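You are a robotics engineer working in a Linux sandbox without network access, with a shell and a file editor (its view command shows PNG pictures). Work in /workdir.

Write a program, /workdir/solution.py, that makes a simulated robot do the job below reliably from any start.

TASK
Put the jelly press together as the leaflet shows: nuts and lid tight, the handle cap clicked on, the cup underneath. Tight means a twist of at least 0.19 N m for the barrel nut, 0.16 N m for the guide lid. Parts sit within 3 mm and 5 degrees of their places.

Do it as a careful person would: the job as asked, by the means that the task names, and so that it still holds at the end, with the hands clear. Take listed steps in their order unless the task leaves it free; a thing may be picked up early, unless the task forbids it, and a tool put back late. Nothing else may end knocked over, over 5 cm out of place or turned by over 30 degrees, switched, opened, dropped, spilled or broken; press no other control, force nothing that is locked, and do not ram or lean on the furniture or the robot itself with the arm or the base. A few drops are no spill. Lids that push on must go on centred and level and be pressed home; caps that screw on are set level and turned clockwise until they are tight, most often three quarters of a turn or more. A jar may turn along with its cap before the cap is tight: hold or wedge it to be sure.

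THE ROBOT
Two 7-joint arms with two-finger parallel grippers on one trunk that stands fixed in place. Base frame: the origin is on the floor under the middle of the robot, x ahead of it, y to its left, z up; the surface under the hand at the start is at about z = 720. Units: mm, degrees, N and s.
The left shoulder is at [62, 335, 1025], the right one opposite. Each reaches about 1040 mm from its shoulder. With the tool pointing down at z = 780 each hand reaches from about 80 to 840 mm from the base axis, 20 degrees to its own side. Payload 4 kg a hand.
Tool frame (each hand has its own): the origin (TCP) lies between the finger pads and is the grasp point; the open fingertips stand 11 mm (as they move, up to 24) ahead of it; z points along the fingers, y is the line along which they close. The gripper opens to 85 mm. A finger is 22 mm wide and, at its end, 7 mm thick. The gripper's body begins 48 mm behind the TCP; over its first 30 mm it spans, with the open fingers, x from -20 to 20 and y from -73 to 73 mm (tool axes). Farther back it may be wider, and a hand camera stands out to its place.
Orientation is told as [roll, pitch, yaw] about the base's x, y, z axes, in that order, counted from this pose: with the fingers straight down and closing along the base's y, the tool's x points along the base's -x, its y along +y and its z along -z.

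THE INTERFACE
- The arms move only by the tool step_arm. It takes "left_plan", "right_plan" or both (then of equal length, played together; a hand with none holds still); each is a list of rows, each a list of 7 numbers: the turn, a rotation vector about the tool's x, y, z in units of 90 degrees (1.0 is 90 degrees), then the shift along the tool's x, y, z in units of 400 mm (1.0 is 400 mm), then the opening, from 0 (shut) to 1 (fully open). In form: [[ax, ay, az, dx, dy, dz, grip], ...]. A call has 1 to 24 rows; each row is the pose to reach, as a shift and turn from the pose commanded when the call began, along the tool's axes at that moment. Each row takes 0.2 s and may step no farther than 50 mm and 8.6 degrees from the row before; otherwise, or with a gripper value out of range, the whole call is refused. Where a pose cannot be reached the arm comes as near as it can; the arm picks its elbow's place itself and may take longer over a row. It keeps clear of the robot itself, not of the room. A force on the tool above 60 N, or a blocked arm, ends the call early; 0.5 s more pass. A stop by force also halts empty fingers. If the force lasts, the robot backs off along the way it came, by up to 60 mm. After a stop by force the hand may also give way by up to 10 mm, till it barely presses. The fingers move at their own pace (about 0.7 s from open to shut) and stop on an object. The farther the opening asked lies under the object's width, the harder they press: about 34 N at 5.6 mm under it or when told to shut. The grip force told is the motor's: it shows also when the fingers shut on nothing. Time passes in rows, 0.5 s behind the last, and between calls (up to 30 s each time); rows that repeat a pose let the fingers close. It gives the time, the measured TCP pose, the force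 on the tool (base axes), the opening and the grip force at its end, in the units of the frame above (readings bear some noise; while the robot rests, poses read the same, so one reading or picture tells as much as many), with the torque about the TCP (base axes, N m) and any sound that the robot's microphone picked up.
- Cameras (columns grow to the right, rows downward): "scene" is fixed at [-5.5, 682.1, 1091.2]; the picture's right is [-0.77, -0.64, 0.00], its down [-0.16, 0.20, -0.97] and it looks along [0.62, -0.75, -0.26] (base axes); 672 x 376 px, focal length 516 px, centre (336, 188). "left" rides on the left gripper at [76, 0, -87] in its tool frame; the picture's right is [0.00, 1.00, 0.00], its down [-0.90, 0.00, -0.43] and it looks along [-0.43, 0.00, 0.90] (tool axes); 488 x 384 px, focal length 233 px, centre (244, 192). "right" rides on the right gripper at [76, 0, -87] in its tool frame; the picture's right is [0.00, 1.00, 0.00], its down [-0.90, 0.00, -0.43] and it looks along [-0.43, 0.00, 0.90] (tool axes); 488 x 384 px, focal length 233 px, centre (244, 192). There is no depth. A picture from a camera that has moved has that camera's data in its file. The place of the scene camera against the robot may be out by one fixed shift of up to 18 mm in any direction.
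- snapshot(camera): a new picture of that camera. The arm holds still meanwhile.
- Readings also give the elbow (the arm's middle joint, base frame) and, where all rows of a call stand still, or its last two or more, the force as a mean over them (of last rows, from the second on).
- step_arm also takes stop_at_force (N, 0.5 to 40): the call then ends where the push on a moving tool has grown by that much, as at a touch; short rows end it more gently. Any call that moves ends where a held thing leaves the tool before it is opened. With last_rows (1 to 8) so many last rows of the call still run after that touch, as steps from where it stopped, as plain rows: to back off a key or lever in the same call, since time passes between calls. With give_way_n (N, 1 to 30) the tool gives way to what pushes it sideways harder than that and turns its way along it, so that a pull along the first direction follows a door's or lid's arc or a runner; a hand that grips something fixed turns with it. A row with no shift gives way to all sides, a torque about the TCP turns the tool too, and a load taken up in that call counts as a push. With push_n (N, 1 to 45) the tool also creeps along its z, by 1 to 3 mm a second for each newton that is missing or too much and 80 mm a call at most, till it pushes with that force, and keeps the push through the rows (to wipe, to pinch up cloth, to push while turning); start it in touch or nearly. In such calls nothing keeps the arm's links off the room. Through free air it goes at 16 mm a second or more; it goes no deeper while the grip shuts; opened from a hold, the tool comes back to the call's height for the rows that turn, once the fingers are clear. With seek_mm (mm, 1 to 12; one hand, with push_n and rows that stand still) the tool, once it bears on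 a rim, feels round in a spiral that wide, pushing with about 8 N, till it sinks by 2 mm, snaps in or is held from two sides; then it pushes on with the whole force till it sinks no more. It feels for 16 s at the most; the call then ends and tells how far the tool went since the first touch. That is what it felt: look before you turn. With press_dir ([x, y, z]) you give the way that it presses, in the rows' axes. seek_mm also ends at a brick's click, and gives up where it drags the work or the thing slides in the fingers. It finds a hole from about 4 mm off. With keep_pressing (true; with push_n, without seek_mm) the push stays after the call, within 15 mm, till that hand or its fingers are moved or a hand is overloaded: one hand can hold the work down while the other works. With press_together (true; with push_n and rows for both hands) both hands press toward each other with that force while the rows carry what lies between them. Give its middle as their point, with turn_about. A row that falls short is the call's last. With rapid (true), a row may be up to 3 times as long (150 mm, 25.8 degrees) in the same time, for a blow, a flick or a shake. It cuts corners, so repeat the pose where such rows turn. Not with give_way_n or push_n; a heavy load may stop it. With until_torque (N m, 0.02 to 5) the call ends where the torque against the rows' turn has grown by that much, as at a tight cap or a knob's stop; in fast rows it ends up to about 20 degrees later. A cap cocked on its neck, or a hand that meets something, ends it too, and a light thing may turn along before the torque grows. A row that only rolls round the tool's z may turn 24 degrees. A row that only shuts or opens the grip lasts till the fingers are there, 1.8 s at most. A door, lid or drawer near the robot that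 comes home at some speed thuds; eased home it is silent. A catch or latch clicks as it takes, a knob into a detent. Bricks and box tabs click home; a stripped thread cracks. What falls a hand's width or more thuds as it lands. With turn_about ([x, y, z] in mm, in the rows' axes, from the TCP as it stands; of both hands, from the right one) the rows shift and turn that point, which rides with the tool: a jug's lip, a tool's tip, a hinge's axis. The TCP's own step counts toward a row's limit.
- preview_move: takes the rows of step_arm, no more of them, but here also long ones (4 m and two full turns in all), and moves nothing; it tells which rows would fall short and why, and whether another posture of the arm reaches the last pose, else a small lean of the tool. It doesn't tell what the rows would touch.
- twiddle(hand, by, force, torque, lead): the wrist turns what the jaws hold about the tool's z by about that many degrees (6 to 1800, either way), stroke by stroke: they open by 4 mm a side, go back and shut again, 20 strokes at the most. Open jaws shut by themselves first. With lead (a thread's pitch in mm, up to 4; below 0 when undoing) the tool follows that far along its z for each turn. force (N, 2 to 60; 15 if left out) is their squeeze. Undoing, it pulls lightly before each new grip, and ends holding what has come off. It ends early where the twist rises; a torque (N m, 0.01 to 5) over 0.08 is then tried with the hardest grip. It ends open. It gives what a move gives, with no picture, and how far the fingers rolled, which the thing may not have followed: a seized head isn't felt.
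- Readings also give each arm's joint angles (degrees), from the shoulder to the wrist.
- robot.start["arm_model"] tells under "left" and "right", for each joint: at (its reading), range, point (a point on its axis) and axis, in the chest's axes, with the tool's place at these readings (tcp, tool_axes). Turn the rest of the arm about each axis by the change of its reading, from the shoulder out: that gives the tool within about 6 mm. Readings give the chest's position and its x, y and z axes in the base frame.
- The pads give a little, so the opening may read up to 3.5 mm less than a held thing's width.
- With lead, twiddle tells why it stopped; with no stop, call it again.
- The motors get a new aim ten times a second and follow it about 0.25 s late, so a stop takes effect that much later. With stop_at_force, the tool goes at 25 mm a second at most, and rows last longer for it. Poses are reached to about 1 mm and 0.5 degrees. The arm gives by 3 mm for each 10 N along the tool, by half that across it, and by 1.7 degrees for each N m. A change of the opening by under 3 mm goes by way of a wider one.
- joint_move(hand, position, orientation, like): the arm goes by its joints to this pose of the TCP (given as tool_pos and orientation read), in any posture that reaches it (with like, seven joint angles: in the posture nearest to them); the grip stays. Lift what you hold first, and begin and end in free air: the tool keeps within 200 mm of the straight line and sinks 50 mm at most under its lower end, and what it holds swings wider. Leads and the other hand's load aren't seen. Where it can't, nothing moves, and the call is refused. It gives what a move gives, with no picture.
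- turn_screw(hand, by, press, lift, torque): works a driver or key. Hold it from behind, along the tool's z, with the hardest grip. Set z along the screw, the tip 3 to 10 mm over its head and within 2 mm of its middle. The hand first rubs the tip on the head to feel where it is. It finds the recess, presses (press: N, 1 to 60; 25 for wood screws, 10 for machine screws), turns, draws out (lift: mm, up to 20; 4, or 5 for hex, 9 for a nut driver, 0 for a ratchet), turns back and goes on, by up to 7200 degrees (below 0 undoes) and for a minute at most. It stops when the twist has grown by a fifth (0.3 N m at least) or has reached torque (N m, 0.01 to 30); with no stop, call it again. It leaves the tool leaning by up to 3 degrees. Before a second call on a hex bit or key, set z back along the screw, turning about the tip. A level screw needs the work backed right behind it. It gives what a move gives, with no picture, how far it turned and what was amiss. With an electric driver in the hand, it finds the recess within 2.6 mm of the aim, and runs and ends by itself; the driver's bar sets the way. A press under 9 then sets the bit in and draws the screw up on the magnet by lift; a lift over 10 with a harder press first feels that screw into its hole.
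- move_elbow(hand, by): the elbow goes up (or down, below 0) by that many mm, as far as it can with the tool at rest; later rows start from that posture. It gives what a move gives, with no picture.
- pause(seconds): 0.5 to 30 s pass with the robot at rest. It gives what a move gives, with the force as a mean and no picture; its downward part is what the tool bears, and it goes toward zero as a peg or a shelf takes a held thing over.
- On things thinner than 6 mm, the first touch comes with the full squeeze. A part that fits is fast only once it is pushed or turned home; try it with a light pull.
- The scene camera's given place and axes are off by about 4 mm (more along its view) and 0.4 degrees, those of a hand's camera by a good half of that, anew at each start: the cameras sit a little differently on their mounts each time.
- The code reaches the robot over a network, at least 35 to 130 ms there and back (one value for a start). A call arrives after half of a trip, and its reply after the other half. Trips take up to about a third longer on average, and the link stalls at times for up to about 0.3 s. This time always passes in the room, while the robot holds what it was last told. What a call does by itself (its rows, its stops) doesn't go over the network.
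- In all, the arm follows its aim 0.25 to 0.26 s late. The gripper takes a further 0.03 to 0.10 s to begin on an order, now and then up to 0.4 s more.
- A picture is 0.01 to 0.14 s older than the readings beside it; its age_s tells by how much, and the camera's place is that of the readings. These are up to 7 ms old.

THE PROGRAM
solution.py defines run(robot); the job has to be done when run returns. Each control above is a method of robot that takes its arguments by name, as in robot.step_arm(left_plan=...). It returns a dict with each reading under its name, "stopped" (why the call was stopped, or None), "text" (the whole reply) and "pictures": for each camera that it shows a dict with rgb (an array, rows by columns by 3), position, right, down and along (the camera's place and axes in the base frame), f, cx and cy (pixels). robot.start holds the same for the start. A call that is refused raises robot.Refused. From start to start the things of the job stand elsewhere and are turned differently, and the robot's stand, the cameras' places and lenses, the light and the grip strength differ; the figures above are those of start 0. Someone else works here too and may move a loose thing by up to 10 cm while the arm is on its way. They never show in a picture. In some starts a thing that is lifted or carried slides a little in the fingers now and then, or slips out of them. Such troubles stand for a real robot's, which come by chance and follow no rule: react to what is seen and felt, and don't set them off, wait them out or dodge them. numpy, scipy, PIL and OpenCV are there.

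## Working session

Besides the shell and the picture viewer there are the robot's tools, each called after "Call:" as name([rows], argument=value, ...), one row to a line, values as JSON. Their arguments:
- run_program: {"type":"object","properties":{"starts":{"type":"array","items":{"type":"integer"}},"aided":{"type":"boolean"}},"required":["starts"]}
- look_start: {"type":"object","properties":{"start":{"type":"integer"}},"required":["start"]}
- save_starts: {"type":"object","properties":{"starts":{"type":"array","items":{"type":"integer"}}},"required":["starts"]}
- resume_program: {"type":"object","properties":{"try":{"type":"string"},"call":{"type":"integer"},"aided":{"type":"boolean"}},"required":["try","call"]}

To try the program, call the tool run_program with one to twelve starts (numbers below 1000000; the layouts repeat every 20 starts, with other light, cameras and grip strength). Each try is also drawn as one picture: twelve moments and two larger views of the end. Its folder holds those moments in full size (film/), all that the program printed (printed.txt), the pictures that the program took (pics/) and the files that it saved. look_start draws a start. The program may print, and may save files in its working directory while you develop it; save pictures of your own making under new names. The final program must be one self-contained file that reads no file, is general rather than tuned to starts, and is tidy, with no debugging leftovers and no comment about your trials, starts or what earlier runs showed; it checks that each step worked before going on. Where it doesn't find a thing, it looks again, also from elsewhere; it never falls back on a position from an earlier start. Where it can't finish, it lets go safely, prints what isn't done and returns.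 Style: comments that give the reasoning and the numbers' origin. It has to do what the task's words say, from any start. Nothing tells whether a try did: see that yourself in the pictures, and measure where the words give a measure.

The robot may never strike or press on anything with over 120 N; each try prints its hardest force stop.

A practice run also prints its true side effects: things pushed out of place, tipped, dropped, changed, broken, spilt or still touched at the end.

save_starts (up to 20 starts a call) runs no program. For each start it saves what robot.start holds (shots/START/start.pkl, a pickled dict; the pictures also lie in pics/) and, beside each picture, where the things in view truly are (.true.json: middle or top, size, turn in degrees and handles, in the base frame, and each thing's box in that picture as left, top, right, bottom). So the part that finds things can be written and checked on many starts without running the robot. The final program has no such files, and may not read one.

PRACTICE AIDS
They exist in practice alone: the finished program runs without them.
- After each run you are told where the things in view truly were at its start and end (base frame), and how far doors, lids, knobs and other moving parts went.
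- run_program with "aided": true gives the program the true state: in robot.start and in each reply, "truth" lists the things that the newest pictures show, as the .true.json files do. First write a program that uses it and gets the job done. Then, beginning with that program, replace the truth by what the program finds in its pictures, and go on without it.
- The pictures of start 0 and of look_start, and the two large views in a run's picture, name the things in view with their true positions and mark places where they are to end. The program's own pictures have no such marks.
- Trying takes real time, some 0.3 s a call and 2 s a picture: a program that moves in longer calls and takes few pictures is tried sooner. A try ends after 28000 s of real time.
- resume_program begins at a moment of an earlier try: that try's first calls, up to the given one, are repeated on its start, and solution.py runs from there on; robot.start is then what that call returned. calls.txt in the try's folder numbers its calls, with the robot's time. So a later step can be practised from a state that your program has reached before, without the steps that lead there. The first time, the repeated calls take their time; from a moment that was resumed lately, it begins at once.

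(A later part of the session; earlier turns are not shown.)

```bash
cd /workdir; cat src/g_scene.py
```

```text
# ---------------------------------------------------------------- what stands where

def check(stopped, doing):
    if stopped:
        raise Trouble(f'{doing}: {stopped}')


class Scene:
    """What is known to stand where, and the looking and the free moves that go with it."""

    def __init__(self, robot):
        self.link = Link(robot)
        self.arms = [Arm(self.link, 'left'), Arm(self.link, 'right')]
        self.busy = None                # the arm at work; the other one is parked
        self.stand, self.loose, self.built = None, [], []
        self.room = self.likely_room = Heights()
        self.first_spots = None         # where the things stood when they were first seen
        self.palette = None
        self.surveyed = False           # whether the stand's place can be relied on
        self.doubt = None               # a spot where a part went missing or something went wrong

    def things(self, but=None):
        return [thing for thing in [self.stand, *self.loose, *self.built] if thing and thing is not but]

    def missing(self):
        kinds = [step.kind for step in STEPS]
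        for thing in self.loose + self.built:
            kinds.remove(thing.kind)
        return kinds

    def look(self, arm):
        reply = self.link.call('snapshot', camera=arm.side)
        keep(self, arm, reply)  #D
        return View(reply['pictures'][arm.side], arm)

    def way_to(self, arm, goal, opening):
        """Empty fingers pass over the tallest loose part wherever it stands, since somebody may move it,
        and over a part that was lost as if it stood on the top plate."""
        tops = [SHAPES[step.kind].high[2] for step in STEPS[len(self.built):]]
        tops += [PLATE_TOP + SHAPES[kind].high[2] for kind in self.missing() if self.palette]
        heights = Heights(self.likely_room, self.things())
        return arm.route(arm.aim, goal, hand_points(opening), heights, max([70, *tops]) + 25)

    def travel(self, arm, goal, opening=FULL_OPEN):
        """Takes an empty hand to the goal, or as far down toward it as there is room."""
        check(arm.follow(self.way_to(arm, goal, opening), opening), 'on the way')

    def park(self, arm):
        """Above the leaflet's top, out of the other arm's way, and so far out that the upper arm still leans ahead."""
        goal = tool_pose((440, 480 * arm.sign, 1080), -90 * arm.sign)
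        if arm.twisted:
            above = arm.within_reach(arm.aim.at_height(goal.p[2]))
            for _ in range(6):      # with a joint at its end, the arm only gains some 30 mm a try
                if arm.pose.p[2] < above.p[2] - 30:
                    arm.follow(self.way_to(arm, above, FULL_OPEN), FULL_OPEN)
            if arm.pose.p[2] < above.p[2] - 30:
                raise Trouble(f'the {arm.side} arm cannot rise')
            try:
                arm.untwist(goal)
            except Trouble as refusal:      # the posture is only awkward, so the work can go on in it
                print(refusal)
        if norm(arm.pose.p - goal.p) > 30:
            self.travel(arm, goal)

    def use(self, arm):
        self.park(self.arms[arm is self.arms[0]])
        if arm.twisted:
            self.park(arm)
        self.busy = arm

    def arm_for(self, spot):
        """The arm at work if it reaches high over the spot with ease, else the nearer one."""
        pose = tool_pose((*spot[:2], TABLE_Z + 250), 0)
        return min(self.arms, key=lambda arm: max(arm.stretch(pose), 695) - 0.1 * (arm is self.busy))

    def overview(self, arm):
        """Two views from 350 mm above the table, which cover what the arm reaches on its side."""
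        self.use(arm)
        views = []
        for x, y, yaw in ((390, 130, 15), (570, 175, 25)):
            self.travel(arm, tool_pose((x, 50 + arm.sign * y, 1070), arm.sign * yaw))
            views.append(self.look(arm))
        return views

    def look_round(self, arm, centre, sides=4, along=None):
        """Views of a spot from all sides, at changing heights and leans so that they also tell the camera's error.
        Given a direction to look along, they are taken from lower down and farther out."""
        self.use(arm)
        views, bearing = [], arm.bearing(tool_pose(centre, 0))
        first, stations = 180 / sides, ((30, 230, -12), (30, 190, 10), (30, 230, 10), (30, 190, -12))
        if along is not None:
            first = np.clip(arm.sign * (along - bearing) % 90, 15, 75)
            stations = [(95, centre[2] - TABLE_Z + 100, -10)] * 4
        for k, (out, height, pitch) in enumerate(stations[:sides]):
            yaw = bearing + arm.sign * (first + k * 360 / sides)
            goal = tool_pose(upright(*centre[:2], TABLE_Z, yaw).out((-out, 0, height)), yaw, pitch)
            for _ in range(3):      # drawn toward the shoulder, it may have to rise again
                goal = arm.within_reach(goal.at_height(self.way_to(arm, goal, FULL_OPEN)[-1].p[2]))
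            arm.follow(self.way_to(arm, goal, FULL_OPEN), FULL_OPEN)       # a view from short of the goal will do too
            views.append(self.look(arm))
        return views

    def survey(self):
        """Finds the stand from above, then looks round it with both hands for the parts and for the room."""
        left, right = self.arms
        self.surveyed = False
        views = self.overview(left) + self.overview(right)
        found = Overhead(views, TABLE_Z, (520, 50), 360).candidates('stand', 4)
        for stand in found:
            fit(stand, views, reaches=(8, 6, 4, 3, 2))
        stand = max(found, key=lambda stand: match(stand, views))
        note('stand', [round(match(s, views), 2) for s in found], stand.pose.p, stand.pose.yaw)  #D
        self.move_stand(stand)
        views += self.look_round(right, stand.pose.p) + self.look_round(left, stand.pose.p)
        stand = Thing('stand', stand.pose)
        fit(stand, views, self.built, reaches=(6, 4, 3, 2, 1.5), calibrate=self.arms)
        note('stand', round(match(stand, views, self.built), 2), off_truth(stand), [a.mount.round(2) for a in self.arms])  #D
        if match(stand, views, self.built) < 0.4:
            raise Trouble('the stand was not found')
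        self.move_stand(stand)
        if self.palette is None:
            self.find_first(views)
            self.room, self.likely_room = map_room(views, self.things())
        self.surveyed = True
        return views

    def move_stand(self, stand):
        """The stand isn't fixed to the table; what is built on it goes along."""
        for thing in self.built:
            thing.pose = stand.pose @ self.stand.pose.inv() @ thing.pose
        self.stand = stand

    def check_stand(self, views, held=()):
        """A single view gives the stand to about 1.2 mm, so only a greater shift of a stud is taken as a move."""
        stand, others = Thing('stand', self.stand.pose), [*held, *self.built, *self.loose]
        fit(stand, views, others, reaches=(6, 4, 3, 2, 1.5))
        studs = [(-STUD_X, 0, 0), (STUD_X, 0, 0)]
        shift = np.linalg.norm(stand.pose.out(studs) - self.stand.pose.out(studs), axis=1).max()
        note('  stand', round(match(stand, views, others), 2), round(shift, 1), off_truth(stand), 'was', off_truth(self.stand))  #D
        if match(stand, views, others) < 0.4:
            self.surveyed = False
            raise Trouble('the stand is no longer where it was')
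        if shift > 2:
            self.move_stand(stand)

    def accept(self, scored):
        """Takes the best of the scored poses as those of the missing parts."""
        for score, thing in sorted(scored, key=lambda pair: -pair[0]):
            if score > 0.31 and thing.kind in self.missing() and not any(map(thing.overlaps, self.things())):
                self.loose.append(thing)
                note('found', thing.kind, round(score, 2), thing.pose.p.round(), 'axis', thing.pose.R[:, 2].round(2), off_truth(thing), 'next', [(round(s, 2), t.pose.R[:, 2].round(1).tolist()) for s, t in sorted(scored, key=lambda pair: -pair[0]) if t.kind == thing.kind and t.pose.R[:, 2] @ thing.pose.R[:, 2] < 0.7][:1])  #D

    def find_first(self, views):
        """At first, everything stands upright on the table; this is also when the parts' colours are learnt."""
        overhead = Overhead(views, TABLE_Z, self.stand.pose.p, 380, behind=[self.stand])
        guesses = [thing for kind in sorted(set(self.missing())) for thing in overhead.candidates(kind, 5)]
        for thing in guesses:
            fit(thing, views, [self.stand], reaches=(4, 2.5, 1.5))
        self.accept([(match(thing, views, [self.stand]), thing) for thing in guesses])
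        self.first_spots = np.array([thing.middle for thing in self.things()])
        self.palette = Palette(views, self.things())

    def score(self, thing, views):
        """Edges count most, colours weed out look-alikes, and in doubt a part is taken as still upright."""
        known = self.things()
        if any(map(thing.overlaps, known)):
            return 0.0
        score = match(thing, views, known) * math.sqrt(self.palette.likeness(thing, views, known))
        score += 0 if thing.fallen else 0.03
        if thing.kind == 'cap' and abs(thing.pose.R[2, 2]) < 0.3:
            score *= 1.17       # blur makes its square side look round
        if thing.kind in ('basket', 'nut', 'cap') and score > 0.2:
            score *= 1 + 2 * right_way_round(thing, views, known)
        return score

    def find_again(self, views, centre, half, laid=None):
        """A missing part may have been moved, or have fallen any way up onto the table, the stand or the lid."""
        levels = [(0, centre, half), (BASE_TOP, self.stand.pose.p, 90), (PLATE_TOP, self.stand.pose.p, 90)]
        levels += [(LID_TOP, thing.pose.p, 30) for thing in self.built if thing.kind == 'lid']
        for kind in sorted(self.missing(), key=lambda kind: -SHAPES[kind].radius):
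            known, weights, rests = self.things(), [self.palette.near(kind, view) for view in views], []
            for level, around, reach in levels:
                overhead = Overhead(views, TABLE_Z + level, around, reach, weights=weights)
                if not level:       # the robot's own body and the things round the work have look-alikes
                    overhead.ruled_out = self.likely_room.off_bare_table(overhead.xy) > 20
                guesses = [overhead.candidates(kind, 3, *rest) for rest in ((0, 0), *FALLEN[kind])]
                for thing in itertools.chain(*guesses):
                    if self.palette.likeness(thing, views, known) > 0.25:
                        fit(thing, views, known, reaches=(4, 2.5, 1.5))
                        rests.append((self.score(thing, views), thing, overhead.table))
            rests.sort(key=lambda rest: -rest[0])
            scored = [rest[:2] for rest in rests]
            for enough in (0.75, 0.45, 0.45):       # unless one is plainly right, it may lean on something near one
                if rests and max(score for score, _ in scored) < enough:
                    _, rest, level = rests[0]
                    scored += self.leaning_near(rest, level, views)
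                    rests = [other for other in rests if norm(other[1].middle - rest.middle) > 25]
            if laid:        # a lying part looks much the same either way round, so the way that it was laid down counts
                scored = [(score + 0.08 * (thing.pose.R[:, 2] @ laid.R[:, 2] > 0.8), thing) for score, thing in scored]
            self.accept(scored)

    def leaning_near(self, rest, level, views):
        """Scored poses for a part that is roughly there; they have to be clearly better than a plain way to rest."""
        known = self.things()
        clearest = sorted(views, key=lambda v: -len(v.colours(rest, known)) / norm(v.camera().p - rest.middle))[:4]
        weights = [self.palette.near(rest.kind, view) for view in clearest]
        guesses = any_way_up(rest.kind, rest.middle, level, clearest, weights, 10)
        guesses.append(Thing(rest.kind, rest.pose))
        for guess in guesses:
            fit(guess, clearest, known, (8, 8, 8, 15, 15, 15), guess.pose.R, (6, 5, 4, 3, 2, 1.5, 1.5))
            if guess.kind == 'bar' and guess.pose.R[2, 2] < 0:      # either face of it may be its top
                guess.pose = guess.pose @ Pose(2 * guess.shape.middle, about('x', 180))
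        # A fit that has drifted into the air has only caught other things' edges.
        return [(self.score(guess, views) - 0.06, guess) for guess in guesses if abs(guess.lowest - level) < 25]

    def look_close(self, part, laid=None):
        """Finds a part anew in four low views, two of them along its axis."""
        x, y, _ = part.pose.R[:, 2]
        views = self.look_round(self.arm_for(part.middle), part.middle, along=math.degrees(math.atan2(y, x)))
        self.loose.remove(part)
        self.check_loose(views)
        self.find_again(views, part.middle, 110, laid)
        # Steel may show weakly, but that will do where the views before have found it as well.
        if part.kind in self.missing() and self.score(part, views) > 0.22:
            self.loose.append(part)

    def lose(self, part):
        self.loose.remove(part)
        self.doubt = part.pose.p

    def still_there(self, part, view, limit):
        """Fits a loose part anew in a view; if it is not there, it is struck off the known things."""
        seen = Thing(part.kind, part.pose)
        if part.fallen and len(view.outline(seen, self.things(part))[0]) < len(part.shape.points) / 4:
            note('  out of sight')  #D
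            return      # a hand that leans far has it out of sight
        fit(seen, [view], self.things(part), reaches=(5, 3, 2, 1.5))
        score = match(seen, [view], self.things(part))
        note('  sees', part.kind, round(score, 2), (seen.pose.p - part.pose.p).round(1), off_truth(seen))  #D
        if score < 0.25 or norm(seen.pose.p - part.pose.p) > limit:
            self.lose(part)
            raise Trouble(f'the {part.kind} is no longer where it was')
        part.pose = seen.pose

    def check_loose(self, views, but=None):
        """Strikes off the loose parts whose places are in plain sight and do not show them."""
        for part in [part for part in self.loose if part is not but]:
            seen, others = Thing(part.kind, part.pose), self.things(part)
            if sum(len(view.outline(seen, others)[0]) for view in views) > 30:
                fit(seen, views, others, reaches=(3, 2))
                if match(seen, views, others) < 0.22:
                    note('  gone', part.kind, round(match(seen, views, others), 2), off_truth(part))  #D
                    self.lose(part)
```

```bash
cd /workdir; rm -rf src_v7; cp -r src src_v7; cp solution.py old/solution_v7_final.py; python3 -c "import ast;ast.parse(open('solution.py').read())"
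```

```text
(no output)
```

Call:
run_program(starts=[124,125,126,127,128,129,130,131,132,133,134,135])

```text
start 124: the program ran to its end; ended at 835 s after 476 calls; force stops 0; side effects: none; picture: runs/030_start124/film.png
truly, at the start (base frame, mm): press stand middle [450.0, 18.0, 779.0], turned -90.0 degrees; catch cup middle [282.0, -120.0, 741.0], turned 91.0 degrees; press barrel middle [489.0, 183.0, 750.0], turned 177.0 degrees; pierced basket middle [278.0, 202.0, 753.0], turned 161.0 degrees; plunger middle [449.0, -110.0, 784.0], turned -29.0 degrees; handle bar middle [289.0, 99.0, 727.0], turned -53.0 degrees; barrel nut middle [257.0, 14.0, 728.0], turned 165.0 degrees; barrel nut middle [302.0, 18.0, 728.0], turned -75.0 degrees; guide lid middle [579.0, -114.0, 736.0], turned 0.0 degrees; handle cap middle [205.0, 31.0, 728.0], turned 53.0 degrees; address label middle [568.0, 326.0, 795.0], turned -90.0 degrees; leaflet middle [733.0, 27.0, 853.0], turned -89.0 degrees; red tape gun middle [372.0, 323.0, 749.0], turned 2.0 degrees; label feeder middle [601.0, 326.0, 757.0], turned -90.0 degrees
truly, at the end (base frame, mm): press stand middle [450.0, 18.0, 779.0], turned -90.0 degrees; catch cup middle [414.0, 18.0, 755.0], turned -90.0 degrees; press barrel middle [440.0, 18.0, 822.0], turned 89.0 degrees; pierced basket middle [440.0, 18.0, 828.0], turned 133.0 degrees; plunger middle [440.0, 19.0, 862.0], turned -11.0 degrees; handle bar middle [440.0, 18.0, 910.0], turned -90.0 degrees; barrel nut middle [440.0, -47.0, 830.0], turned 146.0 degrees; barrel nut middle [440.0, 83.0, 830.0], turned -92.0 degrees; guide lid middle [440.0, 18.0, 858.0], turned 30.0 degrees; handle cap middle [440.0, 19.0, 925.0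], turned 23.0 degrees; address label middle [568.0, 326.0, 795.0], turned -90.0 degrees; brown carton back wall middle [397.0, 526.0, 731.0], turned to 178.0 degrees (shut 90.0, open 0.0); brown carton back top flap middle [522.0, 526.0, 731.0], turned to 0.0 degrees (shut 90.0, open 0.0); red tape gun middle [372.0, 323.0, 749.0], turned 2.0 degrees; brown carton back bottom flap middle [272.0, 526.0, 731.0], turned to 0.0 degrees (shut 90.0, open 0.0); label feeder middle [601.0, 326.0, 757.0], turned -90.0 degrees
truly, parts that move: brown carton right top flap turns from 90 (shut) to 0 (open) degrees: -0 at the start, -0 to -0 on the way, -0 at the end; brown carton back top flap turns from 90 (shut) to 0 (open) degrees: 0 at the start, 0 to 0 on the way, 0 at the end; brown carton right wall turns from 90 (shut) to 0 (open) degrees: 2 at the start, 2 to 2 on the way, 2 at the end; brown carton back wall turns from 90 (shut) to 0 (open) degrees: 178 at the start, 178 to 178 on the way, 178 at the end; brown carton back bottom flap turns from 90 (shut) to 0 (open) degrees: 0 at the start, 0 to 0 on the way, 0 at the end; brown carton right bottom flap turns from 90 (shut) to 0 (open) degrees: -0 at the start, -0 to -0 on the way, -0 at the end
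carrying the bar: stopped in row 11 (right hand): the held thing left the tool; the commanded pose is now the measured one
The press is put together.

start 125: the program ran to its end; ended at 785 s after 471 calls; force stops 0; side effects: none; picture: runs/030_start125/film.png
truly, at the start (base frame, mm): press stand middle [544.0, 57.0, 779.0], turned 179.0 degrees; catch cup middle [314.0, -35.0, 741.0], turned -4.0 degrees; press barrel middle [575.0, 223.0, 750.0], turned -27.0 degrees; pierced basket middle [378.0, 113.0, 753.0], turned 146.0 degrees; plunger middle [404.0, -53.0, 784.0], turned 56.0 degrees; handle bar middle [284.0, 91.0, 727.0], turned -94.0 degrees; barrel nut middle [355.0, 202.0, 728.0], turned 45.0 degrees; barrel nut middle [437.0, -119.0, 728.0], turned -57.0 degrees; guide lid middle [588.0, -83.0, 736.0], turned 35.0 degrees; handle cap middle [308.0, 229.0, 728.0], turned -38.0 degrees; address label middle [618.0, 376.0, 795.0], turned -90.0 degrees; red tape gun middle [421.0, 373.0, 749.0], turned 2.0 degrees; label feeder middle [651.0, 376.0, 757.0], turned -90.0 degrees; leaflet middle [777.0, 77.0, 853.0], turned -93.0 degrees
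truly, at the end (base frame, mm): press stand middle [545.0, 57.0, 779.0], turned 179.0 degrees; catch cup middle [546.0, 94.0, 755.0], turned 179.0 degrees; press barrel middle [545.0, 68.0, 822.0], turned -2.0 degrees; plunger middle [545.0, 68.0, 862.0], turned 78.0 degrees; handle bar middle [545.0, 67.0, 910.0], turned -1.0 degrees; barrel nut middle [480.0, 69.0, 830.0], turned 16.0 degrees; barrel nut middle [610.0, 66.0, 830.0], turned -66.0 degrees; guide lid middle [545.0, 68.0, 858.0], turned 57.0 degrees; handle cap middle [545.0, 68.0, 925.0], turned -59.0 degrees; red tape gun middle [421.0, 373.0, 749.0], turned 2.0 degrees; address label middle [618.0, 376.0, 795.0], turned -90.0 degrees; brown carton back wall middle [447.0, 576.0, 731.0], turned to 178.0 degrees (shut 90.0, open 0.0); brown carton back top flap middle [572.0, 576.0, 731.0], turned to 0.0 degrees (shut 90.0, open 0.0); label feeder middle [651.0, 376.0, 757.0], turned -90.0 degrees
truly, parts that move: brown carton right wall turns from 90 (shut) to 0 (open) degrees: 2 at the start, 2 to 2 on the way, 2 at the end; brown carton back wall turns from 90 (shut) to 0 (open) degrees: 178 at the start, 178 to 178 on the way, 178 at the end; brown carton right top flap turns from 90 (shut) to 0 (open) degrees: -0 at the start, -0 to -0 on the way, -0 at the end; brown carton right bottom flap turns from 90 (shut) to 0 (open) degrees: -0 at the start, -0 to -0 on the way, -0 at the end; brown carton back bottom flap turns from 90 (shut) to 0 (open) degrees: 0 at the start, 0 to 0 on the way, 0 at the end; brown carton back top flap turns from 90 (shut) to 0 (open) degrees: 0 at the start, 0 to 0 on the way, 0 at the end
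The press is put together.

start 126: the program ran to its end; ended at 777 s after 483 calls; force stops 0; side effects: none; picture: runs/030_start126/film.png
truly, at the start (base frame, mm): press stand middle [539.0, 11.0, 779.0], turned -97.0 degrees; catch cup middle [360.0, -147.0, 741.0], turned -94.0 degrees; press barrel middle [548.0, 176.0, 750.0], turned -19.0 degrees; pierced basket middle [345.0, 26.0, 753.0], turned -166.0 degrees; plunger middle [473.0, -158.0, 784.0], turned -12.0 degrees; handle bar middle [351.0, 193.0, 727.0], turned -125.0 degrees; barrel nut middle [387.0, 98.0, 728.0], turned -39.0 degrees; barrel nut middle [314.0, 94.0, 728.0], turned 88.0 degrees; guide lid middle [554.0, -142.0, 736.0], turned -65.0 degrees; handle cap middle [269.0, 167.0, 728.0], turned -164.0 degrees; address label middle [618.0, 326.0, 795.0], turned -90.0 degrees; red tape gun middle [421.0, 323.0, 749.0], turned 2.0 degrees; label feeder middle [651.0, 326.0, 757.0], turned -90.0 degrees; leaflet middle [761.0, 32.0, 853.0], turned -89.0 degrees; brown carton right top flap middle [568.0, 496.0, 724.0], turned to -0.0 degrees (shut 90.0, open 0.0); brown carton right wall middle [447.0, 496.0, 724.0], turned to 2.0 degrees (shut 90.0, open 0.0)
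truly, at the end (base frame, mm): press stand middle [539.0, 11.0, 779.0], turned -97.0 degrees; catch cup middle [503.0, 16.0, 755.0], turned -97.0 degrees; press barrel middle [529.0, 12.0, 822.0], turned -97.0 degrees; plunger middle [529.0, 13.0, 862.0], turned 55.0 degrees; handle bar middle [529.0, 12.0, 910.0], turned -97.0 degrees; barrel nut middle [537.0, 76.0, 830.0], turned -61.0 degrees; barrel nut middle [521.0, -53.0, 830.0], turned 62.0 degrees; guide lid middle [529.0, 12.0, 858.0], turned -39.0 degrees; handle cap middle [529.0, 13.0, 925.0], turned 147.0 degrees; red tape gun middle [421.0, 323.0, 749.0], turned 2.0 degrees; address label middle [618.0, 326.0, 795.0], turned -90.0 degrees; label feeder middle [651.0, 326.0, 757.0], turned -90.0 degrees
truly, parts that move: brown carton right top flap turns from 90 (shut) to 0 (open) degrees: -0 at the start, -0 to -0 on the way, -0 at the end; brown carton right wall turns from 90 (shut) to 0 (open) degrees: 2 at the start, 2 to 2 on the way, 2 at the end; brown carton back wall turns from 90 (shut) to 0 (open) degrees: 178 at the start, 178 to 178 on the way, 178 at the end; brown carton back bottom flap turns from 90 (shut) to 0 (open) degrees: 0 at the start, 0 to 0 on the way, 0 at the end; brown carton right bottom flap turns from 90 (shut) to 0 (open) degrees: -0 at the start, -0 to -0 on the way, -0 at the end; brown carton back top flap turns from 90 (shut) to 0 (open) degrees: 0 at the start, 0 to 0 on the way, 0 at the end
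The press is put together.

start 127: the program ran to its end; ended at 914 s after 544 calls; force stops 0; side effects: none; picture: runs/030_start127/film.png
truly, at the start (base frame, mm): press stand middle [500.0, 18.0, 779.0], turned -90.0 degrees; catch cup middle [330.0, -124.0, 741.0], turned 126.0 degrees; press barrel middle [534.0, 182.0, 750.0], turned 154.0 degrees; pierced basket middle [334.0, 170.0, 753.0], turned -30.0 degrees; plunger middle [494.0, -154.0, 784.0], turned 76.0 degrees; handle bar middle [351.0, -7.0, 727.0], turned 25.0 degrees; barrel nut middle [360.0, 79.0, 728.0], turned -25.0 degrees; barrel nut middle [419.0, 184.0, 728.0], turned 60.0 degrees; guide lid middle [576.0, -155.0, 736.0], turned 85.0 degrees; handle cap middle [420.0, -173.0, 728.0], turned -33.0 degrees; red tape gun middle [422.0, 323.0, 749.0], turned 2.0 degrees; address label middle [618.0, 326.0, 795.0], turned -90.0 degrees; leaflet middle [738.0, 31.0, 853.0], turned -93.0 degrees; label feeder middle [651.0, 326.0, 757.0], turned -90.0 degrees
truly, at the end (base frame, mm): press stand middle [500.0, 18.0, 779.0], turned -90.0 degrees; catch cup middle [464.0, 18.0, 755.0], turned -90.0 degrees; press barrel middle [489.0, 18.0, 822.0], turned 89.0 degrees; plunger middle [490.0, 18.0, 862.0], turned 92.0 degrees; handle bar middle [489.0, 19.0, 910.0], turned 90.0 degrees; barrel nut middle [490.0, -47.0, 830.0], turned -63.0 degrees; barrel nut middle [490.0, 83.0, 830.0], turned 24.0 degrees; guide lid middle [489.0, 18.0, 858.0], turned 116.0 degrees; handle cap middle [490.0, 18.0, 925.0], turned -24.0 degrees; brown carton back wall middle [447.0, 526.0, 731.0], turned to 178.0 degrees (shut 90.0, open 0.0); red tape gun middle [422.0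, 323.0, 749.0], turned 2.0 degrees; address label middle [618.0, 326.0, 795.0], turned -90.0 degrees; brown carton back bottom flap middle [322.0, 526.0, 731.0], turned to 0.0 degrees (shut 90.0, open 0.0); brown carton back top flap middle [572.0, 526.0, 731.0], turned to 0.0 degrees (shut 90.0, open 0.0); brown carton left wall middle [447.0, 696.0, 728.0], turned to 2.0 degrees (shut 90.0, open 0.0); label feeder middle [651.0, 326.0, 757.0], turned -90.0 degrees
truly, parts that move: brown carton right top flap turns from 90 (shut) to 0 (open) degrees: -0 at the start, -0 to -0 on the way, -0 at the end; brown carton right wall turns from 90 (shut) to 0 (open) degrees: 2 at the start, 2 to 2 on the way, 2 at the end; brown carton back wall turns from 90 (shut) to 0 (open) degrees: 178 at the start, 178 to 178 on the way, 178 at the end; brown carton back bottom flap turns from 90 (shut) to 0 (open) degrees: 0 at the start, 0 to 0 on the way, 0 at the end; brown carton right bottom flap turns from 90 (shut) to 0 (open) degrees: -0 at the start, -0 to -0 on the way, -0 at the end; brown carton back top flap turns from 90 (shut) to 0 (open) degrees: 0 at the start, 0 to 0 on the way, 0 at the end; brown carton left wall turns from 90 (shut) to 0 (open) degrees: 2 at the start, 2 to 2 on the way, 2 at the end
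the bar is no longer where it was
The press is put together.

start 128: the program ran to its end; ended at 819 s after 470 calls; force stops 0; side effects: none; picture: runs/030_start128/film.png
truly, at the start (base frame, mm): press stand middle [450.0, 68.0, 779.0], turned -90.0 degrees; catch cup middle [296.0, -53.0, 741.0], turned 153.0 degrees; press barrel middle [514.0, 214.0, 750.0], turned 6.0 degrees; pierced basket middle [353.0, 238.0, 753.0], turned -129.0 degrees; plunger middle [384.0, -107.0, 784.0], turned -11.0 degrees; handle bar middle [218.0, -26.0, 727.0], turned -92.0 degrees; barrel nut middle [259.0, 152.0, 728.0], turned -61.0 degrees; barrel nut middle [566.0, -38.0, 728.0], turned 127.0 degrees; guide lid middle [489.0, -87.0, 736.0], turned -162.0 degrees; handle cap middle [329.0, 81.0, 728.0], turned 101.0 degrees; address label middle [568.0, 376.0, 795.0], turned -90.0 degrees; red tape gun middle [371.0, 373.0, 749.0], turned 2.0 degrees; label feeder middle [601.0, 376.0, 757.0], turned -90.0 degrees; leaflet middle [719.0, 82.0, 853.0], turned -92.0 degrees; brown carton right top flap middle [518.0, 546.0, 724.0], turned to -0.0 degrees (shut 90.0, open 0.0); brown carton right wall middle [397.0, 546.0, 724.0], turned to 2.0 degrees (shut 90.0, open 0.0)
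truly, at the end (base frame, mm): press stand middle [449.0, 68.0, 779.0], turned -90.0 degrees; catch cup middle [414.0, 69.0, 755.0], turned -90.0 degrees; press barrel middle [440.0, 69.0, 822.0], turned -90.0 degrees; pierced basket middle [440.0, 69.0, 828.0], turned -133.0 degrees; plunger middle [440.0, 69.0, 862.0], turned 1.0 degrees; handle bar middle [439.0, 68.0, 910.0], turned -90.0 degrees; barrel nut middle [440.0, 133.0, 830.0], turned -102.0 degrees; barrel nut middle [439.0, 3.0, 830.0], turned 108.0 degrees; guide lid middle [440.0, 69.0, 858.0], turned -150.0 degrees; handle cap middle [440.0, 69.0, 925.0], turned 95.0 degrees; address label middle [568.0, 376.0, 795.0], turned -90.0 degrees; red tape gun middle [371.0, 373.0, 749.0], turned 2.0 degrees; brown carton back wall middle [397.0, 576.0, 731.0], turned to 178.0 degrees (shut 90.0, open 0.0); brown carton back top flap middle [522.0, 576.0, 731.0], turned to 0.0 degrees (shut 90.0, open 0.0); label feeder middle [601.0, 376.0, 757.0], turned -90.0 degrees; leaflet middle [748.0, 666.0, 853.0], turned -90.0 degrees
truly, parts that move: brown carton right top flap turns from 90 (shut) to 0 (open) degrees: -0 at the start, -0 to -0 on the way, -0 at the end; brown carton right wall turns from 90 (shut) to 0 (open) degrees: 2 at the start, 2 to 2 on the way, 2 at the end; brown carton back top flap turns from 90 (shut) to 0 (open) degrees: 0 at the start, 0 to 0 on the way, 0 at the end; brown carton back wall turns from 90 (shut) to 0 (open) degrees: 178 at the start, 178 to 178 on the way, 178 at the end; brown carton right bottom flap turns from 90 (shut) to 0 (open) degrees: -0 at the start, -0 to -0 on the way, -0 at the end
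The press is put together.

start 129: the program ran to its end; ended at 827 s after 472 calls; force stops 0; side effects: none; picture: runs/030_start129/film.png
truly, at the start (base frame, mm): press stand middle [504.0, 135.0, 779.0], turned -79.0 degrees; catch cup middle [334.0, -18.0, 741.0], turned -128.0 degrees; press barrel middle [474.0, 290.0, 750.0], turned 0.0 degrees; pierced basket middle [316.0, 317.0, 753.0], turned -85.0 degrees; plunger middle [436.0, -23.0, 784.0], turned 164.0 degrees; handle bar middle [361.0, 106.0, 727.0], turned -76.0 degrees; barrel nut middle [630.0, 103.0, 728.0], turned 0.0 degrees; barrel nut middle [320.0, 242.0, 728.0], turned 155.0 degrees; guide lid middle [573.0, -34.0, 736.0], turned -69.0 degrees; handle cap middle [361.0, 190.0, 728.0], turned 127.0 degrees; address label middle [618.0, 426.0, 795.0], turned -90.0 degrees; red tape gun middle [421.0, 423.0, 749.0], turned 2.0 degrees; label feeder middle [651.0, 426.0, 757.0], turned -90.0 degrees; brown carton right wall middle [447.0, 596.0, 724.0], turned to 2.0 degrees (shut 90.0, open 0.0); brown carton right top flap middle [568.0, 596.0, 724.0], turned to -0.0 degrees (shut 90.0, open 0.0); leaflet middle [769.0, 128.0, 853.0], turned -90.0 degrees
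truly, at the end (base frame, mm): press stand middle [503.0, 135.0, 779.0], turned -79.0 degrees; catch cup middle [468.0, 128.0, 755.0], turned -79.0 degrees; press barrel middle [494.0, 133.0, 822.0], turned -80.0 degrees; plunger middle [494.0, 132.0, 862.0], turned -164.0 degrees; handle bar middle [494.0, 132.0, 910.0], turned -79.0 degrees; barrel nut middle [506.0, 69.0, 830.0], turned -28.0 degrees; barrel nut middle [481.0, 197.0, 830.0], turned 131.0 degrees; guide lid middle [494.0, 133.0, 858.0], turned -47.0 degrees; handle cap middle [494.0, 132.0, 925.0], turned 122.0 degrees; red tape gun middle [421.0, 423.0, 749.0], turned 2.0 degrees; address label middle [618.0, 426.0, 795.0], turned -90.0 degrees; brown carton right wall middle [447.0, 596.0, 724.0], turned to 2.0 degrees (shut 90.0, open 0.0); brown carton back wall middle [447.0, 626.0, 731.0], turned to 178.0 degrees (shut 90.0, open 0.0); label feeder middle [651.0, 426.0, 757.0], turned -90.0 degrees; brown carton right bottom flap middle [325.0, 596.0, 724.0], turned to -0.0 degrees (shut 90.0, open 0.0); brown carton back bottom flap middle [321.0, 626.0, 731.0], turned to 0.0 degrees (shut 90.0, open 0.0)
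truly, parts that move: brown carton right wall turns from 90 (shut) to 0 (open) degrees: 2 at the start, 2 to 2 on the way, 2 at the end; brown carton right top flap turns from 90 (shut) to 0 (open) degrees: -0 at the start, -0 to -0 on the way, -0 at the end; brown carton back wall turns from 90 (shut) to 0 (open) degrees: 178 at the start, 178 to 178 on the way, 178 at the end; brown carton right bottom flap turns from 90 (shut) to 0 (open) degrees: -0 at the start, -0 to -0 on the way, -0 at the end; brown carton back bottom flap turns from 90 (shut) to 0 (open) degrees: 0 at the start, 0 to 0 on the way, 0 at the end
The press is put together.

start 130: the program ran to its end; ended at 1103 s after 612 calls; force stops 0; side effects: none; picture: runs/030_start130/film.png
truly, at the start (base frame, mm): press stand middle [561.0, -25.0, 779.0], turned -93.0 degrees; catch cup middle [358.0, -179.0, 741.0], turned 154.0 degrees; press barrel middle [548.0, 135.0, 750.0], turned 5.0 degrees; pierced basket middle [407.0, 88.0, 753.0], turned -110.0 degrees; plunger middle [450.0, -219.0, 784.0], turned -37.0 degrees; handle bar middle [343.0, -52.0, 727.0], turned -87.0 degrees; barrel nut middle [656.0, -197.0, 728.0], turned -21.0 degrees; barrel nut middle [562.0, -148.0, 728.0], turned -3.0 degrees; guide lid middle [554.0, -210.0, 736.0], turned 170.0 degrees; handle cap middle [398.0, 161.0, 728.0], turned 134.0 degrees; red tape gun middle [471.0, 273.0, 749.0], turned 2.0 degrees; address label middle [668.0, 276.0, 795.0], turned -90.0 degrees; label feeder middle [701.0, 276.0, 757.0], turned -90.0 degrees; brown carton right wall middle [497.0, 446.0, 724.0], turned to 2.0 degrees (shut 90.0, open 0.0); brown carton right top flap middle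 [618.0, 446.0, 724.0], turned to -0.0 degrees (shut 90.0, open 0.0); brown carton back wall middle [497.0, 476.0, 731.0], turned to 178.0 degrees (shut 90.0, open 0.0)
truly, at the end (base frame, mm): press stand middle [561.0, -25.0, 779.0], turned -93.0 degrees; catch cup middle [525.0, -25.0, 755.0], turned -93.0 degrees; press barrel middle [551.0, -25.0, 822.0], turned -93.0 degrees; pierced basket middle [551.0, -25.0, 828.0], turned 100.0 degrees; plunger middle [551.0, -25.0, 862.0], turned -8.0 degrees; handle bar middle [551.0, -25.0, 910.0], turned -93.0 degrees; barrel nut middle [547.0, -90.0, 830.0], turned -40.0 degrees; barrel nut middle [555.0, 40.0, 830.0], turned -6.0 degrees; guide lid middle [551.0, -25.0, 858.0], turned -161.0 degrees; handle cap middle [551.0, -25.0, 925.0], turned 100.0 degrees; brown carton back wall middle [497.0, 476.0, 731.0], turned to 178.0 degrees (shut 90.0, open 0.0); red tape gun middle [472.0, 273.0, 749.0], turned 2.0 degrees; brown carton back top flap middle [622.0, 476.0, 731.0], turned to 0.0 degrees (shut 90.0, open 0.0); address label middle [668.0, 276.0, 795.0], turned -90.0 degrees
truly, parts that move: brown carton right wall turns from 90 (shut) to 0 (open) degrees: 2 at the start, 2 to 2 on the way, 2 at the end; brown carton right top flap turns from 90 (shut) to 0 (open) degrees: -0 at the start, -0 to -0 on the way, -0 at the end; brown carton back wall turns from 90 (shut) to 0 (open) degrees: 178 at the start, 178 to 178 on the way, 178 at the end; brown carton right bottom flap turns from 90 (shut) to 0 (open) degrees: -0 at the start, -0 to -0 on the way, -0 at the end; brown carton back top flap turns from 90 (shut) to 0 (open) degrees: 0 at the start, 0 to 0 on the way, 0 at the end; brown carton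 back bottom flap turns from 90 (shut) to 0 (open) degrees: 0 at the start, 0 to 0 on the way, 0 at the end; brown carton front bottom flap turns from 90 (shut) to 0 (open) degrees: 0 at the start, 0 to 0 on the way, 0 at the end; brown carton left wall turns from 90 (shut) to 0 (open) degrees: 2 at the start, 2 to 2 on the way, 2 at the end
carrying the basket: stopped in row 9 (right hand): the held thing left the tool; the commanded pose is now the measured one
carrying the basket: stopped in row 8 (left hand): the held thing left the tool; the commanded pose is now the measured one
The press is put together.

start 131: the program ran to its end; ended at 824 s after 466 calls; force stops 0; side effects: none; picture: runs/030_start131/film.png
truly, at the start (base frame, mm): press stand middle [584.0, 99.0, 779.0], turned -90.0 degrees; catch cup middle [436.0, -40.0, 741.0], turned 33.0 degrees; press barrel middle [588.0, -42.0, 750.0], turned -6.0 degrees; pierced basket middle [454.0, 175.0, 753.0], turned 178.0 degrees; plunger middle [733.0, -15.0, 784.0], turned 27.0 degrees; handle bar middle [558.0, 267.0, 727.0], turned 9.0 degrees; barrel nut middle [397.0, 139.0, 728.0], turned -67.0 degrees; barrel nut middle [644.0, 304.0, 728.0], turned 174.0 degrees; guide lid middle [668.0, 234.0, 736.0], turned -96.0 degrees; handle cap middle [477.0, 238.0, 728.0], turned -141.0 degrees; red tape gun middle [522.0, 423.0, 749.0], turned 2.0 degrees; address label middle [718.0, 426.0, 795.0], turned -90.0 degrees; label feeder middle [751.0, 426.0, 757.0], turned -90.0 degrees
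truly, at the end (base frame, mm): press stand middle [584.0, 99.0, 779.0], turned -90.0 degrees; catch cup middle [548.0, 98.0, 755.0], turned -90.0 degrees; press barrel middle [574.0, 99.0, 822.0], turned -89.0 degrees; plunger middle [574.0, 99.0, 862.0], turned 41.0 degrees; handle bar middle [573.0, 98.0, 910.0], turned -90.0 degrees; barrel nut middle [574.0, 34.0, 830.0], turned -102.0 degrees; barrel nut middle [574.0, 164.0, 830.0], turned 140.0 degrees; guide lid middle [574.0, 99.0, 858.0], turned -106.0 degrees; handle cap middle [574.0, 99.0, 925.0], turned -151.0 degrees; red tape gun middle [522.0, 423.0, 749.0], turned 2.0 degrees; address label middle [718.0, 426.0, 795.0], turned -90.0 degrees
truly, parts that move: brown carton right bottom flap turns from 90 (shut) to 0 (open) degrees: -0 at the start, -0 to -0 on the way, -0 at the end; brown carton right wall turns from 90 (shut) to 0 (open) degrees: 2 at the start, 2 to 2 on the way, 2 at the end; brown carton back bottom flap turns from 90 (shut) to 0 (open) degrees: 0 at the start, 0 to 0 on the way, 0 at the end; brown carton back wall turns from 90 (shut) to 0 (open) degrees: 178 at the start, 178 to 178 on the way, 178 at the end; brown carton right top flap turns from 90 (shut) to 0 (open) degrees: -0 at the start, -0 to -0 on the way, -0 at the end
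The press is put together.

start 132: the program ran to its end; ended at 1023 s after 557 calls; force stops 0; side effects: none; picture: runs/030_start132/film.png
truly, at the start (base frame, mm): press stand middle [638.0, 119.0, 779.0], turned -83.0 degrees; catch cup middle [479.0, -29.0, 741.0], turned -86.0 degrees; press barrel middle [645.0, 295.0, 750.0], turned -9.0 degrees; pierced basket middle [470.0, 170.0, 753.0], turned 145.0 degrees; plunger middle [392.0, 175.0, 784.0], turned -39.0 degrees; handle bar middle [404.0, 80.0, 727.0], turned 29.0 degrees; barrel nut middle [455.0, 295.0, 728.0], turned -136.0 degrees; barrel nut middle [480.0, 91.0, 728.0], turned 16.0 degrees; guide lid middle [635.0, -50.0, 736.0], turned -173.0 degrees; handle cap middle [435.0, 248.0, 728.0], turned 19.0 degrees; red tape gun middle [522.0, 423.0, 749.0], turned 2.0 degrees; address label middle [718.0, 426.0, 795.0], turned -90.0 degrees; brown carton back bottom flap middle [422.0, 626.0, 731.0], turned to 0.0 degrees (shut 90.0, open 0.0); brown carton right wall middle [547.0, 596.0, 724.0], turned to 2.0 degrees (shut 90.0, open 0.0); brown carton back wall middle [547.0, 626.0, 731.0], turned to 178.0 degrees (shut 90.0, open 0.0)
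truly, at the end (base frame, mm): press stand middle [638.0, 119.0, 779.0], turned -83.0 degrees; catch cup middle [603.0, 115.0, 755.0], turned -83.0 degrees; press barrel middle [629.0, 118.0, 822.0], turned -83.0 degrees; plunger middle [629.0, 117.0, 862.0], turned -42.0 degrees; handle bar middle [628.0, 118.0, 910.0], turned 97.0 degrees; barrel nut middle [636.0, 53.0, 830.0], turned 176.0 degrees; barrel nut middle [620.0, 182.0, 830.0], turned 4.0 degrees; guide lid middle [629.0, 118.0, 858.0], turned -156.0 degrees; handle cap middle [629.0, 117.0, 925.0], turned 16.0 degrees; red tape gun middle [522.0, 423.0, 749.0], turned 2.0 degrees; brown carton back wall middle [547.0, 626.0, 731.0], turned to 178.0 degrees (shut 90.0, open 0.0); address label middle [718.0, 426.0, 795.0], turned -90.0 degrees; brown carton back top flap middle [672.0, 626.0, 731.0], turned to 0.0 degrees (shut 90.0, open 0.0)
truly, parts that move: brown carton back bottom flap turns from 90 (shut) to 0 (open) degrees: 0 at the start, 0 to 0 on the way, 0 at the end; brown carton right wall turns from 90 (shut) to 0 (open) degrees: 2 at the start, 2 to 2 on the way, 2 at the end; brown carton back wall turns from 90 (shut) to 0 (open) degrees: 178 at the start, 178 to 178 on the way, 178 at the end; brown carton right bottom flap turns from 90 (shut) to 0 (open) degrees: -0 at the start, -0 to -0 on the way, -0 at the end; brown carton right top flap turns from 90 (shut) to 0 (open) degrees: -0 at the start, -0 to -0 on the way, -0 at the end; brown carton back top flap turns from 90 (shut) to 0 (open) degrees: 0 at the start, 0 to 0 on the way, 0 at the end
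the nut is no longer where it was
carrying the cup: stopped in row 7 (left hand): the held thing left the tool; the commanded pose is now the measured one
The press is put together.

start 133: the program ran to its end; ended at 789 s after 462 calls; force stops 0; side effects: none; picture: runs/030_start133/film.png
truly, at the start (base frame, mm): press stand middle [628.0, 130.0, 779.0], turned -88.0 degrees; catch cup middle [469.0, -30.0, 741.0], turned -90.0 degrees; press barrel middle [641.0, 297.0, 750.0], turned 1.0 degrees; pierced basket middle [435.0, 310.0, 753.0], turned -167.0 degrees; plunger middle [503.0, 49.0, 784.0], turned -66.0 degrees; handle bar middle [416.0, 66.0, 727.0], turned 95.0 degrees; barrel nut middle [504.0, 305.0, 728.0], turned -34.0 degrees; barrel nut middle [616.0, -48.0, 728.0], turned 112.0 degrees; guide lid middle [700.0, -15.0, 736.0], turned -178.0 degrees; handle cap middle [505.0, 151.0, 728.0], turned -88.0 degrees; red tape gun middle [521.0, 423.0, 749.0], turned 2.0 degrees; address label middle [718.0, 426.0, 795.0], turned -90.0 degrees; label feeder middle [751.0, 426.0, 757.0], turned -90.0 degrees; brown carton right wall middle [547.0, 596.0, 724.0], turned to 2.0 degrees (shut 90.0, open 0.0); brown carton right bottom flap middle [425.0, 596.0, 724.0], turned to -0.0 degrees (shut 90.0, open 0.0); brown carton back wall middle [547.0, 626.0, 731.0], turned to 178.0 degrees (shut 90.0, open 0.0)
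truly, at the end (base frame, mm): press stand middle [627.0, 130.0, 779.0], turned -88.0 degrees; catch cup middle [592.0, 127.0, 755.0], turned -88.0 degrees; press barrel middle [618.0, 130.0, 822.0], turned -88.0 degrees; plunger middle [618.0, 129.0, 862.0], turned -50.0 degrees; handle bar middle [618.0, 129.0, 910.0], turned 92.0 degrees; barrel nut middle [615.0, 194.0, 830.0], turned -68.0 degrees; barrel nut middle [620.0, 64.0, 830.0], turned 93.0 degrees; guide lid middle [618.0, 130.0, 858.0], turned 175.0 degrees; handle cap middle [618.0, 129.0, 925.0], turned -74.0 degrees; red tape gun middle [521.0, 423.0, 749.0], turned 2.0 degrees; brown carton right bottom flap middle [425.0, 596.0, 724.0], turned to -0.0 degrees (shut 90.0, open 0.0); brown carton back bottom flap middle [421.0, 626.0, 731.0], turned to 0.0 degrees (shut 90.0, open 0.0); brown carton right wall middle [547.0, 596.0, 724.0], turned to 2.0 degrees (shut 90.0, open 0.0); brown carton back wall middle [547.0, 626.0, 731.0], turned to 178.0 degrees (shut 90.0, open 0.0); address label middle [718.0, 426.0, 795.0], turned -90.0 degrees; brown carton back top flap middle [672.0, 626.0, 731.0], turned to 0.0 degrees (shut 90.0, open 0.0)
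truly, parts that move: brown carton right wall turns from 90 (shut) to 0 (open) degrees: 2 at the start, 2 to 2 on the way, 2 at the end; brown carton right bottom flap turns from 90 (shut) to 0 (open) degrees: -0 at the start, -0 to -0 on the way, -0 at the end; brown carton back wall turns from 90 (shut) to 0 (open) degrees: 178 at the start, 178 to 178 on the way, 178 at the end; brown carton back bottom flap turns from 90 (shut) to 0 (open) degrees: 0 at the start, 0 to 0 on the way, 0 at the end; brown carton right top flap turns from 90 (shut) to 0 (open) degrees: -0 at the start, -0 to -0 on the way, -0 at the end; brown carton back top flap turns from 90 (shut) to 0 (open) degrees: 0 at the start, 0 to 0 on the way, 0 at the end
The press is put together.

start 134: the program ran to its end; ended at 855 s after 512 calls; force stops 0; side effects: none; picture: runs/030_start134/film.png
truly, at the start (base frame, mm): press stand middle [468.0, -52.0, 779.0], turned -77.0 degrees; catch cup middle [395.0, -223.0, 741.0], turned -89.0 degrees; press barrel middle [564.0, 123.0, 750.0], turned 17.0 degrees; pierced basket middle [368.0, 107.0, 753.0], turned 41.0 degrees; plunger middle [622.0, -24.0, 784.0], turned -20.0 degrees; handle bar middle [297.0, -123.0, 727.0], turned 125.0 degrees; barrel nut middle [312.0, -21.0, 728.0], turned 136.0 degrees; barrel nut middle [604.0, -92.0, 728.0], turned -143.0 degrees; guide lid middle [580.0, -203.0, 736.0], turned -105.0 degrees; handle cap middle [290.0, 133.0, 728.0], turned 117.0 degrees; red tape gun middle [421.0, 273.0, 749.0], turned 2.0 degrees; address label middle [618.0, 276.0, 795.0], turned -90.0 degrees; label feeder middle [651.0, 276.0, 757.0], turned -90.0 degrees; leaflet middle [781.0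, -16.0, 853.0], turned -91.0 degrees
truly, at the end (base frame, mm): press stand middle [468.0, -52.0, 779.0], turned -77.0 degrees; catch cup middle [434.0, -60.0, 755.0], turned -77.0 degrees; press barrel middle [458.0, -53.0, 822.0], turned -78.0 degrees; plunger middle [459.0, -54.0, 862.0], turned -14.0 degrees; handle bar middle [459.0, -54.0, 910.0], turned 103.0 degrees; barrel nut middle [444.0, 9.0, 830.0], turned 131.0 degrees; barrel nut middle [473.0, -117.0, 830.0], turned -165.0 degrees; guide lid middle [458.0, -53.0, 858.0], turned -82.0 degrees; handle cap middle [459.0, -54.0, 925.0], turned 80.0 degrees; brown carton back wall middle [447.0, 476.0, 731.0], turned to 178.0 degrees (shut 90.0, open 0.0); brown carton back top flap middle [572.0, 476.0, 731.0], turned to 0.0 degrees (shut 90.0, open 0.0); red tape gun middle [421.0, 273.0, 749.0], turned 2.0 degrees; brown carton left wall middle [447.0, 646.0, 728.0], turned to 2.0 degrees (shut 90.0, open 0.0); address label middle [618.0, 276.0, 795.0], turned -90.0 degrees; brown carton left top flap middle [568.0, 646.0, 728.0], turned to 0.0 degrees (shut 90.0, open 0.0); label feeder middle [651.0, 276.0, 757.0], turned -90.0 degrees
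truly, parts that move: brown carton right wall turns from 90 (shut) to 0 (open) degrees: 2 at the start, 2 to 2 on the way, 2 at the end; brown carton right bottom flap turns from 90 (shut) to 0 (open) degrees: -0 at the start, -0 to -0 on the way, -0 at the end; brown carton back top flap turns from 90 (shut) to 0 (open) degrees: 0 at the start, 0 to 0 on the way, 0 at the end; brown carton right top flap turns from 90 (shut) to 0 (open) degrees: -0 at the start, -0 to -0 on the way, -0 at the end; brown carton back wall turns from 90 (shut) to 0 (open) degrees: 178 at the start, 178 to 178 on the way, 178 at the end; brown carton back bottom flap turns from 90 (shut) to 0 (open) degrees: 0 at the start, 0 to 0 on the way, 0 at the end; brown carton left wall turns from 90 (shut) to 0 (open) degrees: 2 at the start, 2 to 2 on the way, 2 at the end; brown carton left top flap turns from 90 (shut) to 0 (open) degrees: 0 at the start, 0 to 0 on the way, 0 at the end
the nut is no longer where it was
The press is put together.

start 135: the program ran to its end; ended at 2988 s after 1036 calls; force stops 0; side effects: none; picture: runs/030_start135/film.png
truly, at the start (base frame, mm): press stand middle [454.0, 3.0, 779.0], turned -85.0 degrees; catch cup middle [257.0, -144.0, 741.0], turned 46.0 degrees; press barrel middle [519.0, 189.0, 750.0], turned 6.0 degrees; pierced basket middle [304.0, 177.0, 753.0], turned 150.0 degrees; plunger middle [378.0, -140.0, 784.0], turned 68.0 degrees; handle bar middle [276.0, -22.0, 727.0], turned 0.0 degrees; barrel nut middle [369.0, 139.0, 728.0], turned 72.0 degrees; barrel nut middle [588.0, -50.0, 728.0], turned 127.0 degrees; guide lid middle [523.0, -141.0, 736.0], turned 12.0 degrees; handle cap middle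 [571.0, 81.0, 728.0], turned -20.0 degrees; address label middle [568.0, 326.0, 795.0], turned -90.0 degrees; leaflet middle [756.0, 37.0, 853.0], turned -91.0 degrees; red tape gun middle [372.0, 323.0, 749.0], turned 2.0 degrees; label feeder middle [601.0, 326.0, 757.0], turned -90.0 degrees
truly, at the end (base frame, mm): press stand middle [454.0, 3.0, 779.0], turned -86.0 degrees; catch cup middle [423.0, -278.0, 21.0], turned 45.0 degrees; press barrel middle [445.0, 2.0, 822.0], turned -85.0 degrees; plunger middle [445.0, 2.0, 862.0], turned 82.0 degrees; handle bar middle [445.0, 2.0, 910.0], turned 94.0 degrees; barrel nut middle [439.0, 67.0, 830.0], turned 40.0 degrees; barrel nut middle [449.0, -63.0, 830.0], turned 93.0 degrees; guide lid middle [445.0, 2.0, 858.0], turned 28.0 degrees; handle cap middle [445.0, 2.0, 926.0], turned -25.0 degrees; address label middle [568.0, 326.0, 795.0], turned -90.0 degrees; brown carton back wall middle [397.0, 526.0, 731.0], turned to 178.0 degrees (shut 90.0, open 0.0); brown carton right wall middle [397.0, 496.0, 724.0], turned to 2.0 degrees (shut 90.0, open 0.0); brown carton back top flap middle [522.0, 526.0, 731.0], turned to 0.0 degrees (shut 90.0, open 0.0); brown carton right top flap middle [518.0, 496.0, 724.0], turned to -0.0 degrees (shut 90.0, open 0.0); red tape gun middle [372.0, 323.0, 749.0], turned 2.0 degrees; label feeder middle [601.0, 326.0, 757.0], turned -90.0 degrees
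truly, parts that move: brown carton right top flap turns from 90 (shut) to 0 (open) degrees: -0 at the start, -0 to -0 on the way, -0 at the end; brown carton back top flap turns from 90 (shut) to 0 (open) degrees: 0 at the start, 0 to 0 on the way, 0 at the end; brown carton right wall turns from 90 (shut) to 0 (open) degrees: 2 at the start, 2 to 2 on the way, 2 at the end; brown carton back wall turns from 90 (shut) to 0 (open) degrees: 178 at the start, 178 to 178 on the way, 178 at the end; brown carton right bottom flap turns from 90 (shut) to 0 (open) degrees: -0 at the start, -0 to -0 on the way, -0 at the end; brown carton back bottom flap turns from 90 (shut) to 0 (open) degrees: 0 at the start, 0 to 0 on the way, 0 at the end; brown carton left wall turns from 90 (shut) to 0 (open) degrees: 2 at the start, 2 to 2 on the way, 2 at the end
carrying the cup: stopped in row 5 (left hand): the held thing left the tool; the commanded pose is now the measured one
carrying the cup: stopped in row 2 (right hand): the held thing left the tool; the commanded pose is now the measured one
the cup cannot be found
the cup cannot be found
the cup cannot be found
the cup cannot be found
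Not done: cup, the last check
```

```bash
cd /workdir; ls runs/030_start135 runs/030_start135/film; ls runs/030_start135/pics | wc -l; cat runs/030_start135/printed.txt; grep -n -i -E "left the tool|thud" runs/030_start135/calls.txt | head; sed -n 1,5p runs/030_start135/calls.txt; cmp solution.py old/solution_v7_final.py && echo same
```

```text
runs/030_start135:
calls.txt
film
film.png
pics
printed.txt
solution.py

runs/030_start135/film:
00_0s.png
01_57s.png
02_127s.png
03_256s.png
04_396s.png
05_636s.png
06_912s.png
07_1134s.png
08_1432s.png
09_2022s.png
10_2549s.png
11_2988s.png
434
carrying the cup: stopped in row 5 (left hand): the held thing left the tool; the commanded pose is now the measured one
carrying the cup: stopped in row 2 (right hand): the held thing left the tool; the commanded pose is now the measured one
the cup cannot be found
the cup cannot be found
the cup cannot be found
the cup cannot be found
Not done: cup, the last check
1 0.8 s step_arm
2 6.1 s step_arm
3 9.1 s step_arm
4 9.8 s step_arm
5 11.0 s step_arm
same
```

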